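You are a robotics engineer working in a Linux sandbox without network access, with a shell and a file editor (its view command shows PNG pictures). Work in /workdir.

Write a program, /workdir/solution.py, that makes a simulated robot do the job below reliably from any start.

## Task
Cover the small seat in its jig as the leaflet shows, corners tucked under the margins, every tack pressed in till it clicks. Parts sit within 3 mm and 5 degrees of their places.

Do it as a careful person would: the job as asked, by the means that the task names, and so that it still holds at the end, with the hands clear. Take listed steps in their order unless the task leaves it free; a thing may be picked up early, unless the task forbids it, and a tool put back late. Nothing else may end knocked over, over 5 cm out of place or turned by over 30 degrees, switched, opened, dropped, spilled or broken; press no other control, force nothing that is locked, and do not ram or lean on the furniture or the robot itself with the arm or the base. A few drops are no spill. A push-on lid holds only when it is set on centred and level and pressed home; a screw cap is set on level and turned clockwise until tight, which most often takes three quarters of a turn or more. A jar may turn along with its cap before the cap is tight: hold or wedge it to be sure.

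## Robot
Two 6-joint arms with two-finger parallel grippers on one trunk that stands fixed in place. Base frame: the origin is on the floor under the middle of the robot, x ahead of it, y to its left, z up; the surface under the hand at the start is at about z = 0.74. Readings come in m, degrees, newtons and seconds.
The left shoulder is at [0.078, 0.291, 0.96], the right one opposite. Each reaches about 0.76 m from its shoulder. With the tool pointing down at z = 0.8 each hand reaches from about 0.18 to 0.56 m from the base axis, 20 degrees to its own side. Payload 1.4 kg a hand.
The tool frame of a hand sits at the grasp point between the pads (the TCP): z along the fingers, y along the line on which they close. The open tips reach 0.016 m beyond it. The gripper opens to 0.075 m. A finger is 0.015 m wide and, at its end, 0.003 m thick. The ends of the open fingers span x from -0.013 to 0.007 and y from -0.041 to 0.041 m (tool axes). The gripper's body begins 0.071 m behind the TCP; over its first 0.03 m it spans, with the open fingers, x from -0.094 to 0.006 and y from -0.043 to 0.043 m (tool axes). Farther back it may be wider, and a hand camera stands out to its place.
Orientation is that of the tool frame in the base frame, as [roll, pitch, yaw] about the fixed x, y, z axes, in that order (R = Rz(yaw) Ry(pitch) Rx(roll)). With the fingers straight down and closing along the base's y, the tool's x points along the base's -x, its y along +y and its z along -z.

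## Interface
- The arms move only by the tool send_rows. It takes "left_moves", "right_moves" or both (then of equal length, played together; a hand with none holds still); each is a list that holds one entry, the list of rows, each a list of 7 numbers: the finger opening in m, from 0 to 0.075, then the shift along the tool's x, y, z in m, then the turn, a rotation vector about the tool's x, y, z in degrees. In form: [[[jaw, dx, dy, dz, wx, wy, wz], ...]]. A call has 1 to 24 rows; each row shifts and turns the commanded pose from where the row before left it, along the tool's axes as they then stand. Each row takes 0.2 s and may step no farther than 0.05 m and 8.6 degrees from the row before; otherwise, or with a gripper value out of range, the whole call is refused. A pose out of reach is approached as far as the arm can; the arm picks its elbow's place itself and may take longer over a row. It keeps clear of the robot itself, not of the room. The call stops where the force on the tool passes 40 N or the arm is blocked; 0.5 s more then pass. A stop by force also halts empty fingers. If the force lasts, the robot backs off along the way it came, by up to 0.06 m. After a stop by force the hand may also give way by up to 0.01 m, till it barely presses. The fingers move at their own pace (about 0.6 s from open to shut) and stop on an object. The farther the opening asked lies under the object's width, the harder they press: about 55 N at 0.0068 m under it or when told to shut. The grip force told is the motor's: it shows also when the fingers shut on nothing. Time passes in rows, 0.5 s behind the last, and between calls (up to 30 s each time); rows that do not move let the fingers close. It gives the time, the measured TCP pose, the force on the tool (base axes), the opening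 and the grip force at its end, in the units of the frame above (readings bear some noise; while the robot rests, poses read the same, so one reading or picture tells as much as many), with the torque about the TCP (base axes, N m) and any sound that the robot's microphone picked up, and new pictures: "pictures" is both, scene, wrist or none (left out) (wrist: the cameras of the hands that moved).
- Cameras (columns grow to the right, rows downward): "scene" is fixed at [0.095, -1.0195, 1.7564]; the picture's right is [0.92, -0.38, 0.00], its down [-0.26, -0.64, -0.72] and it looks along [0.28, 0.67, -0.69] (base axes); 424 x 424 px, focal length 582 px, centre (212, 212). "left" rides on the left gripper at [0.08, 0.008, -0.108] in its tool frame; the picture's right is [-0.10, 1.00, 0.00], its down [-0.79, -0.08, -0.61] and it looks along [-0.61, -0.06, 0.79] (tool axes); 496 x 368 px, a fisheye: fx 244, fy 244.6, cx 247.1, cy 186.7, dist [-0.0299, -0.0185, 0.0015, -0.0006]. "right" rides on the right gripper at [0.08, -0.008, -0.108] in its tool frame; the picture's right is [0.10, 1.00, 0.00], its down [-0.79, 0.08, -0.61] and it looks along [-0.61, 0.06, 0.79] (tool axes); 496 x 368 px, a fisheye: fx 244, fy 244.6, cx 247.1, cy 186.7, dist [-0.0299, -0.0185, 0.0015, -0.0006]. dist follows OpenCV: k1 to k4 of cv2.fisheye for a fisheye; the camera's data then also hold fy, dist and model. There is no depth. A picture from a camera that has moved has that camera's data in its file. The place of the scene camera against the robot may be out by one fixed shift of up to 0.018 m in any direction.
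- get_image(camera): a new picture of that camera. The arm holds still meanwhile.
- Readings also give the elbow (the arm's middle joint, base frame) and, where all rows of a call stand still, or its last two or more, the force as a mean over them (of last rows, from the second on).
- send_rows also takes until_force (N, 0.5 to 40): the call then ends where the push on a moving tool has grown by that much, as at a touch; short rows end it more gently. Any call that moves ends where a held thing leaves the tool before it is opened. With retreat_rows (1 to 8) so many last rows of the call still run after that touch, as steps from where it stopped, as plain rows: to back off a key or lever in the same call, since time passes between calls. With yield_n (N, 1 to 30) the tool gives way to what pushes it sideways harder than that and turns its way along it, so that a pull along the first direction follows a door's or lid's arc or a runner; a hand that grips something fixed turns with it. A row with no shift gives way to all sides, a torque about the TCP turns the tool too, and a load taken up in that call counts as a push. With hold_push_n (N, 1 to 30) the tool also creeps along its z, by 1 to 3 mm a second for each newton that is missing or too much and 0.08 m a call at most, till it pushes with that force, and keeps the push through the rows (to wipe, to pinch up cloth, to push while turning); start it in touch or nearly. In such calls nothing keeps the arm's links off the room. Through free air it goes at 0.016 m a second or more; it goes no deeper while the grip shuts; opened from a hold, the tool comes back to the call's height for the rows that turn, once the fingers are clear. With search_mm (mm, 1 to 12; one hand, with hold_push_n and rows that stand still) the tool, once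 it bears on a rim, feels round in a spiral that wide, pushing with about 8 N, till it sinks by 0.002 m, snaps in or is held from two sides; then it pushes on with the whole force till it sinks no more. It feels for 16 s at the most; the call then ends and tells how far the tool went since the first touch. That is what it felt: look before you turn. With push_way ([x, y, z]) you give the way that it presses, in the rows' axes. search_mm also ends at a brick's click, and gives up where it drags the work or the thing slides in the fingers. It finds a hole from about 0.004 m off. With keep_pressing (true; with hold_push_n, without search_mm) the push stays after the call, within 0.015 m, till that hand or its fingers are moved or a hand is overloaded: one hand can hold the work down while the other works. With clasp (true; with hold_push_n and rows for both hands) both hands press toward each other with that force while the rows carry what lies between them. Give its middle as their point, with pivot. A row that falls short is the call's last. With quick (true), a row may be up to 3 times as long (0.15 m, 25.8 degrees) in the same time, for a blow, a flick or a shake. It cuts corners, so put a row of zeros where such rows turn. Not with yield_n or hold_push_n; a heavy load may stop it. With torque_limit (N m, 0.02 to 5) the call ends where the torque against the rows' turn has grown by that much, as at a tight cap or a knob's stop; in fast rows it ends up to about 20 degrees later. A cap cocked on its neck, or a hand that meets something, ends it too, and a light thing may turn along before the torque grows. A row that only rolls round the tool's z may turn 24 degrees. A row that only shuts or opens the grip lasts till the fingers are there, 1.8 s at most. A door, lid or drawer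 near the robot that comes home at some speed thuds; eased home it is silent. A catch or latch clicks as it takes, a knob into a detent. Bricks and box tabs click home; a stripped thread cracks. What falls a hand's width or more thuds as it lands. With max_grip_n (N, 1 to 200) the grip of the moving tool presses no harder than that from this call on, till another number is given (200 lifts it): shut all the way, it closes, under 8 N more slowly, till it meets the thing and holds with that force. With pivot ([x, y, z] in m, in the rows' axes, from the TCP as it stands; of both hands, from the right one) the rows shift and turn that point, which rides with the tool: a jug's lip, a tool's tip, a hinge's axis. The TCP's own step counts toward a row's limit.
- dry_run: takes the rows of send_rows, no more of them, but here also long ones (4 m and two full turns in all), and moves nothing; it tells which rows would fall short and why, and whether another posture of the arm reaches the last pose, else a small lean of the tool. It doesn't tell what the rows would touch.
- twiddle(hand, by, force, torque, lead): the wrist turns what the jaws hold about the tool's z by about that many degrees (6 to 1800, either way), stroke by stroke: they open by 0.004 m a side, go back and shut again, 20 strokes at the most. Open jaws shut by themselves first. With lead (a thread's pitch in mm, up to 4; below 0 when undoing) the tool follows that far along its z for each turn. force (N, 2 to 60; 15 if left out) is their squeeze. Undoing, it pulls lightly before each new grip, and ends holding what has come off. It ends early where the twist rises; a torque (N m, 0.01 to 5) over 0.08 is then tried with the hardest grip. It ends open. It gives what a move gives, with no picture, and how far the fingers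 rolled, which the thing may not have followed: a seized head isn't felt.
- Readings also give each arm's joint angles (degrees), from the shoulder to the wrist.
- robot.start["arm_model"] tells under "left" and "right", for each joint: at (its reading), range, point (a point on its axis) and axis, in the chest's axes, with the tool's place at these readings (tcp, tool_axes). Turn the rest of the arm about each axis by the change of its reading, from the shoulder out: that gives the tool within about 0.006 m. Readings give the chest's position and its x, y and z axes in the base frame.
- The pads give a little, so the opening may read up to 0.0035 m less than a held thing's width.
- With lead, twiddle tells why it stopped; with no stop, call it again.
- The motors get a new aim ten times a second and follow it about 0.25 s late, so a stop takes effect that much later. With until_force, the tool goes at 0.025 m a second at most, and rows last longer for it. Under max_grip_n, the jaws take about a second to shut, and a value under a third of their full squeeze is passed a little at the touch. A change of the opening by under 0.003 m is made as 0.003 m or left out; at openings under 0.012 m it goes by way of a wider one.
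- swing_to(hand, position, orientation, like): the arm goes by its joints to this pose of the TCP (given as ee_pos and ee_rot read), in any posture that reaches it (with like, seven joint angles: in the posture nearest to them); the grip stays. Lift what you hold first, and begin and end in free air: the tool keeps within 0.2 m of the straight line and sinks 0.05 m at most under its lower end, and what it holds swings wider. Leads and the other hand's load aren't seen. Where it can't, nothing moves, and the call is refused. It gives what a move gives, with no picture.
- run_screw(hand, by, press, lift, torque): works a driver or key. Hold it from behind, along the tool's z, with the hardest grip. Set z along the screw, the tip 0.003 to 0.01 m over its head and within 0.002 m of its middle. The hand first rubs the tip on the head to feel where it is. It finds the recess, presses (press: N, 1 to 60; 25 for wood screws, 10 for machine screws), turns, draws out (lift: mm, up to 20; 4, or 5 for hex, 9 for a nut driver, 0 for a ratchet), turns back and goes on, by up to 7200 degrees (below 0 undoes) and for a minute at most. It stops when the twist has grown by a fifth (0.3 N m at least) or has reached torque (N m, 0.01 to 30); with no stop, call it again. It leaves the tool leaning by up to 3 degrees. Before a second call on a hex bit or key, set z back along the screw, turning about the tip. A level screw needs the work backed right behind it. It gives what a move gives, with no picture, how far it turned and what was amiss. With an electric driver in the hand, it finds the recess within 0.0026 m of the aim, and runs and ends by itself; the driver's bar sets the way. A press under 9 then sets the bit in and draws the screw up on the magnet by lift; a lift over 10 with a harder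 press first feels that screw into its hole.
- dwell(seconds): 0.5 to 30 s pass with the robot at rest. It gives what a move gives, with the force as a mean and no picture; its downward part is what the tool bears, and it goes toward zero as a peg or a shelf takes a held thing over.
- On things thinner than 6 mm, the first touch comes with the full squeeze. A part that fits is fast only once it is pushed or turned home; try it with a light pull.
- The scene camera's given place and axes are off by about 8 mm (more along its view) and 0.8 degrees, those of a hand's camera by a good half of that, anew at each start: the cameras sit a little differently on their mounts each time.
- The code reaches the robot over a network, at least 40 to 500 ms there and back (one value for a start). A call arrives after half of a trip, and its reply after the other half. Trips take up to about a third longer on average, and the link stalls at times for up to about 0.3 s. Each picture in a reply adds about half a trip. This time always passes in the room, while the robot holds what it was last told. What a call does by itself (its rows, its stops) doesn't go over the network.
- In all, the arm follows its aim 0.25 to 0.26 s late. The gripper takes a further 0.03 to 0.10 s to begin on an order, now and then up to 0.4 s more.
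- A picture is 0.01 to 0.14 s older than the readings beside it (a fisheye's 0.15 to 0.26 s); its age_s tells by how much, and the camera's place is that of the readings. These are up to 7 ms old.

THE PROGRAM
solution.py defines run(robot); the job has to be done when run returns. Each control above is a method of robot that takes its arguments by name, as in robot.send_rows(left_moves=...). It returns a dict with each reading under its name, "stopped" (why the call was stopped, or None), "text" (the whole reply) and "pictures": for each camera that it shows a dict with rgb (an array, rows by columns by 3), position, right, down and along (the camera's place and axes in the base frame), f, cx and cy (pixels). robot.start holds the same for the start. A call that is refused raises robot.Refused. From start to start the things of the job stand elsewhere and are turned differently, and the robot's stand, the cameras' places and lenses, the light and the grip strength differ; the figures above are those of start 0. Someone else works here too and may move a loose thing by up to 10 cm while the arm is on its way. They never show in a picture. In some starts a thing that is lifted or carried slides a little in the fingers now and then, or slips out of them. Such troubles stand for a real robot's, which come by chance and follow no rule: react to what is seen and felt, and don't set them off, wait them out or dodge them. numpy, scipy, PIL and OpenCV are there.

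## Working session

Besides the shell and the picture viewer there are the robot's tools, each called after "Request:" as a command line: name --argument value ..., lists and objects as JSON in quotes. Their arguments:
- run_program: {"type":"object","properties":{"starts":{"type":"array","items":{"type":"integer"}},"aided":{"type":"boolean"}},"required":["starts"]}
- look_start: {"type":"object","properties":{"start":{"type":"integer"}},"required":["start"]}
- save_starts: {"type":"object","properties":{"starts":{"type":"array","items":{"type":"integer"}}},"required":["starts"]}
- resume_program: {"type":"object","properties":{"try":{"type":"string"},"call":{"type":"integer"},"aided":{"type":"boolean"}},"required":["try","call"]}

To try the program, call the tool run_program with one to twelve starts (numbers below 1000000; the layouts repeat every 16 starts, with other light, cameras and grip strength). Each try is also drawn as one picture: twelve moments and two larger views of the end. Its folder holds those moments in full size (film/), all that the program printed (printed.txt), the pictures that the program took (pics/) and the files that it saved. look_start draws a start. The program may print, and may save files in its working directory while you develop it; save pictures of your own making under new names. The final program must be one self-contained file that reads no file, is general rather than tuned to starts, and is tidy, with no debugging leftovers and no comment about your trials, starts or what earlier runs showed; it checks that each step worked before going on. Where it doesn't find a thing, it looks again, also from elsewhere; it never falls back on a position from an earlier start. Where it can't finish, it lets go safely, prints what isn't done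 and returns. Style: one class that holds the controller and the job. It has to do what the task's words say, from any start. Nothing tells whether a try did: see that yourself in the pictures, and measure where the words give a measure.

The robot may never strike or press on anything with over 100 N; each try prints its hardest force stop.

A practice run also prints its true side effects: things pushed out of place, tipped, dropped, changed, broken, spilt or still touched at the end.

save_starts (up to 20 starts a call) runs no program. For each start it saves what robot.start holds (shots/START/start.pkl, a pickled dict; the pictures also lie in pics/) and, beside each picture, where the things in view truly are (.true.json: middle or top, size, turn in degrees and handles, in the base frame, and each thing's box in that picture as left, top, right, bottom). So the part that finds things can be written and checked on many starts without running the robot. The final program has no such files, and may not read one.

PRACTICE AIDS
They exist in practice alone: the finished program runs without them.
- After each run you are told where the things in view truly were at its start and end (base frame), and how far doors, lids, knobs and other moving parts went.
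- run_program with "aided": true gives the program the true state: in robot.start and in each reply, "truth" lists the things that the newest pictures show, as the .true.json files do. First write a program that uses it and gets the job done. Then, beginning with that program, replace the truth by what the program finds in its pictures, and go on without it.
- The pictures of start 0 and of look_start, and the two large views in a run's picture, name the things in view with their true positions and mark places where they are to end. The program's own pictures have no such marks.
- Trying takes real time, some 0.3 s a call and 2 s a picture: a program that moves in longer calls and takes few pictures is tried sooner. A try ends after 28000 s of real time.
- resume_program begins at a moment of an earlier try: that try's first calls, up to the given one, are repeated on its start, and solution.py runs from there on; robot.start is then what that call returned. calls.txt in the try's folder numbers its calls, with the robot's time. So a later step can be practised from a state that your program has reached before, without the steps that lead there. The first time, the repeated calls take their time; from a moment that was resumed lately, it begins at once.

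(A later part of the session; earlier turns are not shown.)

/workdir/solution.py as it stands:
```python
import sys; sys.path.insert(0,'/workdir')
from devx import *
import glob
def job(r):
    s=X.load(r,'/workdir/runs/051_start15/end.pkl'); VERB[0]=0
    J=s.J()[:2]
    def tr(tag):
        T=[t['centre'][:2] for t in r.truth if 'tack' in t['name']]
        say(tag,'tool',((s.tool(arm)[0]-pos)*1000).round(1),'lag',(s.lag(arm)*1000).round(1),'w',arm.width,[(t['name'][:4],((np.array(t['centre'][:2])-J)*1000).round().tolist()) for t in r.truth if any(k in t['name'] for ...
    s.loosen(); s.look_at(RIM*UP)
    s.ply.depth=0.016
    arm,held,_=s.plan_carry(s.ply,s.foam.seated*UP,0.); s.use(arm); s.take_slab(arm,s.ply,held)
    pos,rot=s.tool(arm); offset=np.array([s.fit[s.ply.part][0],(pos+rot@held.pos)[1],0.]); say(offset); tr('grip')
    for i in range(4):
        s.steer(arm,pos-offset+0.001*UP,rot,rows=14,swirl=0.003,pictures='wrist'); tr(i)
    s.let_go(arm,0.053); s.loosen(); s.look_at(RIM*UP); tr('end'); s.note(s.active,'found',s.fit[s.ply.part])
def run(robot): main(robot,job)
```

```bash
cd /workdir && wc -l core.py build.py dev_full.py && cat build.py && cat dev_full.py && sed -n 1,420p core.py
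```

```text
  1970 core.py
    18 build.py
    10 dev_full.py
  1998 total
"core.py -> solution.py without the notes"
import re,ast,sys
s=open('/workdir/core.py').read()
s=s.replace("    def note(self, *what):\n        pass\n\n","")
s=''.join(l for l in s.splitlines(True) if not l.lstrip().startswith('self.note('))
head='''"""Cover a small seat: foam and ply into the linen, corners in, margins over them, ten tacks pressed till they click.

The arms' readings are too coarse for this job. So the hand cameras keep measuring the arms' errors against the holes
of the jig and the parts, and every move is planned in the jig's frame with these errors taken out.
"""
'''
s=head+s+'''

def run(robot):
    SeatCoverer(robot).run()
'''
ast.parse(s); assert '.note(' not in s
open(sys.argv[1] if len(sys.argv)>1 else '/workdir/solution.py','w').write(s); print(len(s.splitlines()),'lines')
import sys; sys.path.insert(0,'/workdir')
from devx import *
import time
class Y(X):
    def prepare(s): X.prepare(s); s.slabs(); s.save('folded')
def job(r):
    s=Y(r); VERB[0]=0
    try: s.run()
    finally: say(s.holes,'cpu',round(time.process_time()),'t',s.reply['time_s']); s.save('end')
def run(robot): main(robot,job)
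from itertools import chain, islice, product, tee
from types import SimpleNamespace as Bag

import cv2
import numpy as np
from scipy.linalg import block_diag, solve_triangular
from scipy.ndimage import distance_transform_cdt
from scipy.spatial.transform import Rotation

SIDES = ('left', 'right')
JOINTS = [0, 1, 3, 4, 5, 6]
UP = np.array([0., 0., 1.])
SHELF = np.array([0.175, 0., 0.852])

# The jig's frame: origin on the mat under the middle of the seat, x away from the robot, z up.
RACK_HOLES = np.array([(-0.145, s * 0.305 + k * 0.045, 0.015) for s in (1, -1) for k in range(-2, 3)])
PLY_HOLES = np.array([(s * 0.076, k * 0.06, 0.) for s in (1, -1) for k in (-1, 0, 1)]
                     + [(s * 0.03, k * 0.101, 0.) for s in (1, -1) for k in (1, -1)])

FINGER_HOLES = np.array([(0., 0.029, 0.), (0., -0.029, 0.)])
FINGER_HOLE_RADIUS, EYELET_RADIUS, EYELET_OUT, FLAP_LENGTH = 0.016, 0.0057, 0.0205, 0.035
LEANS = np.array(list(product((-16, -8, 0, 8, 16), (-21, -14, -7, 0, 7, 14, 21))))
SLAB_CORNERS = np.array([(i * 0.094, k * 0.119, 0.) for i in (1, -1) for k in (1, -1)])
CIRCLE = np.array([(np.cos(a), np.sin(a)) for a in np.arange(32) * np.pi / 16])
TABLE, TABLE_EDGE, TABLE_END, MAT_FRONT, MAT_BACK, MAT_SIDE = -0.012, -0.236, -0.495, -0.21, 0.15, 0.44
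FIXTURES = [(TABLE_EDGE, 1, TABLE_END, 1, -1, TABLE), (MAT_FRONT, MAT_BACK, -MAT_SIDE, MAT_SIDE, -1, 0),
            (-0.157, -0.133, 0.1925, 0.4175, -1, 0.015), (-0.157, -0.133, -0.4175, -0.1925, -1, 0.015),
            (0.16, 1, -0.22, 0.22, -1, 0.06), (0.185, 1, -0.22, 0.22, -1, 0.14), (0.22, 1, -0.22, 0.22, -1, 0.32),
            *((-x, x, -y, y, -1, 0.046) for x, y in ((0.1, 0.1), (0.092, 0.108), (0.084, 0.116), (0.076, 0.125))),
            *((-0.112, 0.112, y - 0.019, y + 0.019, -1, 0.018) for y in (0.077, -0.077)),
            *((x - 0.018, x + 0.018, -0.137, 0.137, -1, 0.018) for x in (0.052, -0.052)),
            *((x - 0.008, x + 0.008, y - 0.11, y + 0.11, -1, 0.008) for x in (-0.035, 0.085) for y in (0.305, -0.305))]
MAT_COLOUR = np.array([74., 90., 78.], np.float32)
HEAD_RADIUS, HEAD_HALF, PIN_RADIUS, PIN_END = 0.008, 0.004, 0.0018, 0.018
GRIP_WIDTHS = {'head': 0.015, 'pin': 0.0028, 'ends': 0.021}
STEEP, CARRY, RIM, TACK_TOP = 33, 0.098, 0.046, 0.058
TACK_GROUNDS = [(-0.14, 0.09), (-0.14, 0.27), (-0.14, 0.44), (0.02, 0.42), (0.02, 0.22), (0., 0.04), (-0.1, 0.57)]
SURVEY = [(-0.05, 0.3, 0.13, 0, 5), (-0.12, 0.3, 0.09, 0, 0), (-0.11, 0.28, 0.1, 60, 10), (-0.11, 0.3, 0.1, -70, 5),
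          (-0.03, 0.305, 0.1, 0, 25), (-0.13, 0.22, 0.09, -20, -15), (-0.1, 0.16, 0.14, -50, 10),
          (-0.08, 0.08, 0.16, -35, 25), (-0.03, 0.04, 0.14, -25, 38)]
PITCHES = (0, 15, -15, 30, -30, 40, 47)
FEELERS = 0.001 * np.array([(0, 0), (2.5, 0), (-2.5, 0), (0, 2.5), (0, -2.5), (5, 0), (-5, 0)])
RUN_UPS = 0.001 * np.array([(9, 0), (12, -2), (15, 2), (19, -3), (24, 0)])
FINGERTIP = np.array([0.005, 0., 0.0165])

# A finger's outline in the tool's axes: x, z and its thickness there.
FINGER = np.array([(0.006, -0.051, 0.023), (0.006, -0.03, 0.014), (0.006, -0.015, 0.008), (0.006, -0.006, 0.006),
                   (0.006, 0., 0.0045), (0.006, 0.005, 0.0037), (0.006, 0.01, 0.003), (0.006, 0.0145, 0.0025),
                   (0.002, 0.0165, 0.0025), (-0.004, 0.0165, 0.0025), (-0.009, 0.014, 0.0025), (-0.013, 0.011, 0.003),
                   (-0.018, 0.007, 0.0035), (-0.024, 0.002, 0.0045), (-0.033, -0.005, 0.006), (-0.048, -0.017, 0.009),
                   (-0.07, -0.034, 0.016), (-0.092, -0.051, 0.023)])
SHUT_FINGERS = np.vstack([np.linspace(a, b, 6)[:, [0, 2, 1]] * [1, side, 1] for a, b in zip(FINGER, FINGER[1:])
                          for side in (1, -1)])
# Balls (x, y, z, radius) that cover the rest of the hand: the rail, the motor, the wrist and the camera.
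HAND = np.array([(x, y, -0.08, 0.02) for x in (-0.012, -0.044, -0.078) for y in (-0.032, 0, 0.032)]
                + [(-0.044, 0, -0.125, 0.036), (-0.044, 0, -0.19, 0.055), (0.086, 0, -0.117, 0.012)]
                + [(x, 0, -0.12, 0.008) for x in (0.01, 0.035, 0.06)])

# An arm's errors: joint zeros, camera shift and turn, base shift and tilt, sag, link lengths, play, lens.
ZERO, SHIFT, TURN, BASE, TILT, SAG, LINK, PLAY, LENS = (
    slice(a, b) for a, b in zip((0, 6, 9, 12, 15, 17, 21, 23, 26), (6, 9, 12, 15, 17, 21, 23, 26, 29)))
ARM_PRIOR = np.r_[np.zeros(17), np.radians([0.03, 0.1, 0.8, 0.8]), 0, 0, np.radians([0.11, 0.04, 0.04]), 0, 0.5, 0.5]
ARM_SPREAD = np.r_[np.radians([2, 1, 1, 1.5, 1.5, 4]), 0.005, 0.003, 0.006, np.radians([0.4] * 3), [0.015] * 3,
                   np.radians([1, 1]), np.radians([0.08, 0.12, 0.4, 1]), 0.001, 0.001, np.radians([0.05] * 3),
                   0.002, 0.4, 0.4]
QUIVER = np.radians([1.8, 2.4, 1.2])
SLACK = np.radians([0.06, 0.04, 0.05, 0.1, 0.08, 0.08])


def unit(v):
    v = np.asarray(v, float)
    return v / np.linalg.norm(v, axis=-1, keepdims=True)


def skew(v):
    return np.array([[0, -v[2], v[1]], [v[2], 0, -v[0]], [-v[1], v[0], 0]])


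def turn(v):
    """The rotation matrix of a rotation vector."""
    return cv2.Rodrigues(np.asarray(v, float))[0]


def rotvec(rot):
    return Rotation.from_matrix(rot).as_rotvec()


def squared(rot):
    u, _, v = np.linalg.svd(rot)
    return u @ v


def about_z(degrees):
    return turn(UP * np.radians(degrees))


def wrap(degrees):
    return (degrees + 180) % 360 - 180


def bearing(v):
    return np.degrees(np.arctan2(v[1], v[0]))


def attitude(yaw=0., pitch=0., roll=0.):
    """A tool that faces along yaw, its fingers swung forward by pitch and to the right by roll."""
    return (about_z(yaw) @ turn([-np.radians(roll), 0, 0]) @ turn([0, -np.radians(pitch), 0])
            @ np.diag([-1., 1., -1.]))


def forward(arm, q):
    """Tool place and axes, joint points and joint axes at the joint angles q (radians)."""
    rot, shift, points, axes = np.eye(3), np.zeros(3), [], []
    for point, axis, angle in zip(arm.points, arm.axes, q - arm.q0):
        points.append(rot @ point + shift)
        axes.append(rot @ axis)
        rot = rot @ turn(axis * angle)
        shift = points[-1] - rot @ point
    return rot @ arm.tcp + shift, rot @ arm.tool, np.array(points), np.array(axes)


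def inverse(arm, pos, rot, q):
    """Joint angles near q for a tool pose, or None."""
    last = np.inf
    for _ in range(40):
        p, r, points, axes = forward(arm, q)
        miss = np.r_[pos - p, 0.2 * rotvec(rot @ r.T)]
        size = np.linalg.norm(miss)
        if size < 2e-5:
            return q
        if abs(last - size) < 1e-5:
            break
        last = size
        jac = np.vstack([np.cross(axes, p - points).T, 0.2 * axes.T])
        step = np.linalg.solve(jac.T @ jac + 1e-6 * np.eye(6), jac.T @ miss)
        q = np.clip(q + step * min(1, 0.5 / np.abs(step).max()), arm.low, arm.high)
    return None


def weight_torques(rot, points, axes):
    """About what the arm's own weight puts on joints two to five."""
    masses = [((points[1] + points[2]) / 2, 1.3), ((points[2] + points[3]) / 2, 1.0), (points[3], 0.4),
              (points[4], 0.4), (points[5] + 0.03 * rot[:, 2], 0.7)]
    torques = []
    for j in range(1, 5):
        lever = sum(mass * (place - points[j]) for place, mass in masses[j - 1:])
        torques.append(9.81 * (axes[j, 1] * lever[0] - axes[j, 0] * lever[1]))
    return np.array(torques)


def to_pixels(lens, points):
    """Pixels of points that are given in the camera's axes."""
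    r = np.hypot(points[..., 0], points[..., 1]) + 1e-12
    angle = np.arctan2(r, points[..., 2])
    if lens.dist is None:
        bent = np.tan(np.minimum(angle, 1.5))
    else:
        bent = angle * np.polyval(np.r_[lens.dist[::-1], 1], np.minimum(angle, 1.6) ** 2)
    return points[..., :2] * (bent / r)[..., None] * lens.focal + lens.centre


def to_rays(lens, pixels):
    m = (np.asarray(pixels, float) - lens.centre) / lens.focal
    bent = np.linalg.norm(m, axis=-1) + 1e-12
    angle = np.arctan(bent)
    if lens.dist is not None:
        for _ in range(8):
            angle = bent / np.polyval(np.r_[lens.dist[::-1], 1], angle ** 2)
    return np.concatenate([m * (np.sin(angle) / bent)[..., None], np.cos(angle)[..., None]], -1)


def project(view, points):
    return to_pixels(view.lens, (np.asarray(points, float) - view.pos) @ view.rot)


def on_level(view, pixels, z):
    rays = to_rays(view.lens, pixels) @ view.rot.T
    return view.pos + rays * ((z - view.pos[2]) / np.minimum(rays[..., 2], -1e-6))[..., None]


def sample(image, pixels):
    flat = np.asarray(pixels, np.float32).reshape(-1, 2)
    grid = np.resize(flat, (-(-len(flat) // 1024), 1024, 2))
    values = cv2.remap(image, grid, None, cv2.INTER_LINEAR)
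    return values.reshape(-1, *image.shape[2:])[:len(flat)].reshape(*np.shape(pixels)[:-1], *image.shape[2:])


def mat_colour(rgb, last):
    """The mat's colour in a picture: at first the greenest common dark colour, later what is near the last one known."""
    colours = cv2.GaussianBlur(rgb, (0, 0), 1)[::3, ::3].reshape(-1, 3) + 0.1
    colours = colours[(colours[:, 1] > 35) & (colours[:, 1] < 165)]
    hues, hue = np.log(colours[:, ::2] / colours[:, 1:2]), np.log(last[::2] / last[1])
    if last is MAT_COLOUR:
        greenness = np.exp(-np.maximum(hues.sum(1), -0.33) / 0.06)
        counts = np.histogram2d(*hues.T, bins=38, range=[(-0.4, -0.02)] * 2, weights=greenness)[0]
        hue = 0.01 * np.array(np.unravel_index(cv2.GaussianBlur(counts, (0, 0), 2).argmax(), counts.shape)) - 0.395
    near = np.linalg.norm(hues - hue, axis=1) < 0.06
    return np.median(colours[near], 0) if near.sum() > 600 else last


def balanced(rgb, mat):
    """A picture with the camera's cast and brightness taken out, and the red of what is overexposed made up."""
    blown = ramp(rgb[..., 0] / np.percentile(rgb[..., 0], 99.5), 0.9, 0.95)
    red, green, blue = np.moveaxis(rgb * MAT_COLOUR / mat, -1, 0)
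    red = red + blown * np.maximum((1.02 + 0.18 * ramp(green / (blue + 1), 1.37, 1.43)) * green - red, 0)
    return np.dstack([red, green, blue]).astype(np.float32)


def wood_holes(rgb):
    """Middles of the small dark spots that have wood all round."""
    red = rgb[..., 0]
    ground = cv2.blur(cv2.morphologyEx(rgb, cv2.MORPH_CLOSE, cv2.getStructuringElement(cv2.MORPH_ELLIPSE, (17, 17))),
                      (5, 5))
    woody = (ground[..., 0] > 1.1 * ground[..., 1]) & (ground[..., 1] > 1.15 * ground[..., 2]) & (ground[..., 0] > 40)
    count, labels, boxes, _ = cv2.connectedComponentsWithStats(((red < 0.7 * ground[..., 0]) & woody).astype(np.uint8))
    found = []
    for i in range(1, count):
        x, y, w, h, area = boxes[i]
        if area < 3 or max(w, h) > 18 or min(x, y, red.shape[1] - x - w, red.shape[0] - y - h) < 4:
            continue
        window = np.s_[y - 3:y + h + 3, x - 3:x + w + 3]
        spot = (labels[window] == i).astype(np.uint8)
        inner = cv2.dilate(spot, np.ones((3, 3)))
        ring = rgb[window][cv2.dilate(spot, np.ones((5, 5))) > inner]
        level = np.median(ring[:, 0]) + 1e-6
        wood = (ring[:, 0] > 1.08 * ring[:, 1]) & (ring[:, 1] > 1.12 * ring[:, 2])
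        weight = np.clip(0.92 - red[window] / level, 0, 0.45) * inner
        if wood.mean() > 0.95 and ring[:, 0].min() > 0.7 * level and weight.sum() > 1:
            rows, columns = np.mgrid[window]
            found.append([(weight * columns).sum() / weight.sum(), (weight * rows).sum() / weight.sum()])
    return np.array(found).reshape(-1, 2)


def match_pattern(pattern, seen, turns, reach, tolerance):
    """Lay a flat pattern on seen points: (score, pairs, turn, shift) of the best fit."""
    best = (0, [], 0, np.zeros(2))
    middle = pattern.mean(0)
    for angle in turns if len(seen) else ():
        turned = (pattern - middle) @ about_z(angle)[:2, :2].T + middle
        offsets = seen[None] - turned[:, None]
        shifts = offsets.reshape(-1, 2)
        shifts = shifts[np.linalg.norm(shifts, axis=1) < reach]
        if not len(shifts):
            continue
        gaps = np.linalg.norm(offsets[None] - shifts[:, None, None], axis=-1)
        scores = np.clip(1 - (gaps.min(2) / tolerance) ** 2, 0, 1).sum(1) - 0.3 * np.linalg.norm(shifts, axis=1) / reach
        k = scores.argmax()
        if scores[k] > best[0]:
            pairs = [(i, row.argmin()) for i, row in enumerate(gaps[k]) if row.min() < tolerance]
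            best = (scores[k], pairs, angle, shifts[k])
    return best


def ramp(values, low, high):
    return np.clip((values - low) / (high - low), 0, 1)


def looks_like(stuff, view, rgb):
    """From 0 to 1, how well colours of a picture fit foam, ply or linen. Overexposed foam loses its yellow."""
    red, green, blue = np.moveaxis(np.log(rgb + 4), -1, 0)
    if stuff == 'foam':
        yellow = np.maximum(ramp(green - blue, 0.11, 0.19), ramp(rgb[..., 1] / view.brightest, 0.92, 0.96))
        return yellow * ramp(np.abs(red - green), 0.17, 0.12) * ramp(green, 3.9, 4.3)
    if stuff == 'ply':
        return ramp(red - blue, 0.36, 0.5) * ramp(red - green, 0.08, 0.14) * ramp(red, 3.7, 4.1)
    return ramp(np.abs(red - blue), 0.42, 0.3) * ramp(red - green, -0.15, -0.1) * ramp(green, 3.7, 4.1)


def ring_map(view, centre, axes, radius, reach, stuff):
    """Places in a plane round a centre, and how much each looks like the middle of a round opening in some stuff."""
    size = int(8 * reach / radius) + 1
    places = centre + np.mgrid[-size - 10:size + 11, -size - 10:size + 11].transpose(1, 2, 0) @ axes * radius / 8
    pixels = project(view, places)
    rgb, free = sample(view.rgb, pixels), sample(view.free, pixels)
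    colour, weight = np.log(rgb + 10), looks_like(stuff, view, rgb) * free
    total = 0
    for way in CIRCLE:
        inner, outer = (np.s_[i:i + 2 * size + 1, k:k + 2 * size + 1]
                        for i, k in (10 + np.round(r * way).astype(int) for r in (6.3, 9.9)))
        total += weight[outer] * free[inner] * np.tanh(np.linalg.norm(colour[outer] - colour[inner], axis=-1) / 0.35)
    return places[10:-10, 10:-10].reshape(-1, 3), cv2.blur(total / len(CIRCLE), (2, 2)).ravel()


def ring_middle(view, centre, axes, radius):
    """The exact middle of a round edge and the share of it that shows."""
    radii = radius * np.linspace(0.6, 1.4, 33)
    middles = (radii[1:] + radii[:-1]) / 2
    for width in (0.3, 0.2, 0.2):
        pixels = project(view, centre + radii[:, None, None] * (CIRCLE @ axes))
        rgb = sample(view.rgb, pixels)
        slopes = np.linalg.norm(np.diff(rgb, axis=0), axis=-1) * np.exp(-((middles / radius - 1) / width) ** 2 / 2)[:, None]
        edges = middles @ slopes ** 4 / ((slopes ** 4).sum(0) + 1e-9) - radius
        shows = sample(view.free, pixels[8:-8]).all(0) & (slopes.sum(0) > 0.1 * np.linalg.norm(rgb[-1], axis=-1))
        weights, design = 1. * shows, np.c_[CIRCLE, np.ones(len(CIRCLE))]
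        for _ in range(4):
            fit = np.linalg.solve((design.T * weights) @ design + np.diag([0.01, 0.01, 3]), (design.T * weights) @ edges)
            weights = shows / (1 + ((edges - design @ fit) / 0.0005) ** 2)
        centre = centre + fit[:2] @ axes
    return centre, weights.mean()


def hole_pair(view, rough, lean):
    """The exact middles of a slab's finger holes if it leans by so many degrees about x and y, and how well that fits."""
    tilt = turn(np.radians([*lean, 0]))
    rays, middle = rough - view.pos, rough.mean(0) - view.pos
    ends, shares = zip(*(ring_middle(view, view.pos + ray * (middle @ tilt[:, 2]) / (ray @ tilt[:, 2]), tilt.T[:2],
                                     FINGER_HOLE_RADIUS) for ray in rays))
    scale = 0.058 / (np.linalg.norm(ends[0] - ends[1]) + 1e-6)
    return Bag(ends=view.pos + scale * (ends - view.pos), lean=lean, tilt=tilt,
               score=np.mean(shares) - abs(scale - 1) - 0.003 * np.linalg.norm(lean) - 0.04 * lean.any())


def outline_fit(view, slab, pos, rot):
    """Correct a slab's pose by its outline in a picture; None if too little of the outline fits."""
    stuff = looks_like(slab.name, view, cv2.GaussianBlur(view.rgb, (0, 0), 0.7)).astype(np.float32)
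    sides = [(way, half, length) for way, half, length in zip(np.eye(3)[:2], slab.half, slab.half[::-1] - 0.03)]
    outward = np.array([sign * way for way, _, _ in sides for sign in (1, -1) for _ in range(15)])
    edges = np.array([sign * half * way + along * np.cross(UP, way) for way, half, length in sides for sign in (1, -1)
                      for along in np.linspace(-length, length, 15)])
    fit = np.zeros(6)
    for reach in (40, 30, 18, 10, 6, 6):
        spread = np.array([0.004, 1e-5, 0.001, 1e-4, 0.1, 1e-4] if reach > 10 else [0.004, 0.001, 0.002, 0.005, 0.1, 0.01])
        middle, axes = pos + fit[:3], turn(fit[3:]) @ rot
        faced = ((axes.T @ (view.pos - middle) - edges) * outward).sum(1) > 0
        points = middle + (edges - np.outer(faced, slab.thickness * UP)) @ axes.T
        pixels = project(view, points)
        slopes = np.stack([project(view, points + step) - pixels for step in 1e-6 * np.eye(3)], -1) / 1e-6
        normals = unit(np.einsum('nij,nj->ni', slopes, np.cross(UP, outward) @ axes.T))[:, ::-1] * [1, -1]
        normals *= np.sign(((pixels - project(view, middle)) * normals).sum(1))[:, None]
        steps = np.arange(-reach - 3, reach + 3.1, 0.5)
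        lines = pixels[:, None] + steps[:, None] * normals[:, None]
        values, free = sample(stuff, lines), sample(view.free, lines)
        falls = (values[:, :-8] - values[:, 8:]) * free[:, :-8] * free[:, 8:]
        falls = cv2.blur(falls, (7, 1)) * (1 - 0.3 * np.abs(steps[4:-4]) / reach)
        pulls = np.einsum('ni,nij->nj', normals, slopes)
        jac = np.c_[pulls, np.cross(points - middle, pulls)]
        miss, step = steps[4:-4][falls.argmax(1)], np.zeros(6)
        for blur in (reach, reach / 3, reach / 6):
            weights = (falls.max(1) > 0.4) / (1 + ((miss - jac @ step) / blur) ** 2) ** 2
            normal = (jac.T * weights) @ jac + np.diag(spread ** -2.)
            step = np.linalg.solve(normal, (jac.T * weights) @ miss - fit / spread ** 2)
        fit += step
    return (pos + fit[:3], turn(fit[3:]) @ rot) if weights.sum() > 15 else None


def hand_balls(jaw):
    """The hand as balls (x, y, z, radius) in the tool's axes."""
    x, z, thickness = FINGER.T
    return np.vstack([np.c_[x, side * (jaw / 2 + part * thickness), z, 0 * z] for side in (1, -1) for part in (0, 1)]
                     + [HAND])


def slab_hold(pitch, roll, depth):
    """The tool's pose over the middle of a slab's top that has the fingertips in the middle of its holes."""
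    rot = attitude(0, pitch, roll)
    outline = FINGER[:, :2] @ rot[:, ::2].T
    rim = outline[:, 2].min() + depth
    lowest = outline[:, 2].argmin()
    ends = [[np.interp(rim, half[:, 2], half[:, k]) for k in range(3)] for half in (outline[lowest:], outline[lowest::-1])]
    return -np.mean(ends, 0), rot


def bounds(points, margin):
    """The box under and round some points."""
    low, high = np.min(points, 0) - margin, np.max(points, 0) + margin
    return low[0], high[0], low[1], high[1], -1, high[2]


def box_gaps(points, boxes):
    """Distances from points to boxes (x, x, y, y, z, z); below zero inside."""
    outside = np.maximum(boxes[:, 0::2] - points[:, None], points[:, None] - boxes[:, 1::2])
    return np.linalg.norm(np.maximum(outside, 0), axis=-1) + np.minimum(outside.max(-1), 0)


def tack_gaps(points, tack):
    along = (points - tack.head) @ tack.axis
    across = np.linalg.norm(points - tack.head - along[:, None] * tack.axis, axis=1)
    outside = np.c_[np.abs(along) - HEAD_HALF, across - HEAD_RADIUS]
    head = np.linalg.norm(np.maximum(outside, 0), axis=1) + np.minimum(outside.max(1), 0)
    return np.minimum(head, np.hypot(along - np.clip(along, 0, PIN_END - PIN_RADIUS), across) - PIN_RADIUS)


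def tack_extent(axis, way):
    """How far a tack reaches from the middle of its head along a direction."""
    share = axis @ way
    return max(HEAD_HALF * abs(share) + HEAD_RADIUS * np.sqrt(max(1 - share ** 2, 0)), PIN_END * share)


def finger_extent(rot, way):
    """How far the fingers reach from the tool's point along a direction."""
    return (FINGER[:, :2] @ (way @ rot)[::2]).max()


def tack_axis(yaw, rise):
    yaw, rise = np.radians(yaw), np.radians(rise)
    return np.stack([np.cos(yaw) * np.cos(rise), np.sin(yaw) * np.cos(rise), np.sin(rise) + 0 * yaw], -1)


def lay_pitches(held):
    """The pitches of the hand at which a held tack lies about level, the best first."""
    rises = {pitch: np.degrees(np.arcsin((attitude(0, pitch) @ held.axis)[2])) for pitch in PITCHES}
    return sorted((pitch for pitch in PITCHES if -15 < rises[pitch] < 22), key=lambda pitch: abs(rises[pitch]) // 5)


def tack_match(patch, heads, axes):
    """How much of a patch each tack pose (the head's middle, the way of the pin) explains; about 1 at best."""
    offsets = heads - patch.eye
    scale = (patch.distance / (offsets @ patch.ray))[:, None]
    spots = (patch.grid[None] - (offsets @ patch.plane.T * scale)[:, None]) / scale[..., None]
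    flat = axes @ patch.plane.T + 1e-9
    side_on, facing = np.linalg.norm(flat, axis=1)[:, None], -(axes @ patch.ray)[:, None]
    flat = flat / side_on
    along = spots[..., 0] * flat[:, :1] + spots[..., 1] * flat[:, 1:]
    across = np.abs(spots[..., 1] * flat[:, :1] - spots[..., 0] * flat[:, 1:])
    bulge = np.abs(facing) * np.sqrt(np.maximum(HEAD_RADIUS ** 2 - across ** 2, 0))
    head = ramp(np.maximum(across - HEAD_RADIUS, np.abs(along) - HEAD_HALF * side_on - bulge), 0.0007, -0.0007)
    nearest = np.clip(along, HEAD_HALF * side_on, (PIN_END - PIN_RADIUS) * side_on)
    pin = ramp(np.hypot(along - nearest, across) - PIN_RADIUS, 0.0007, -0.0007)
    pin = pin * (1 - head * (facing < 0))
    return (head * (1 - pin)) @ patch.head + pin @ patch.pin
```

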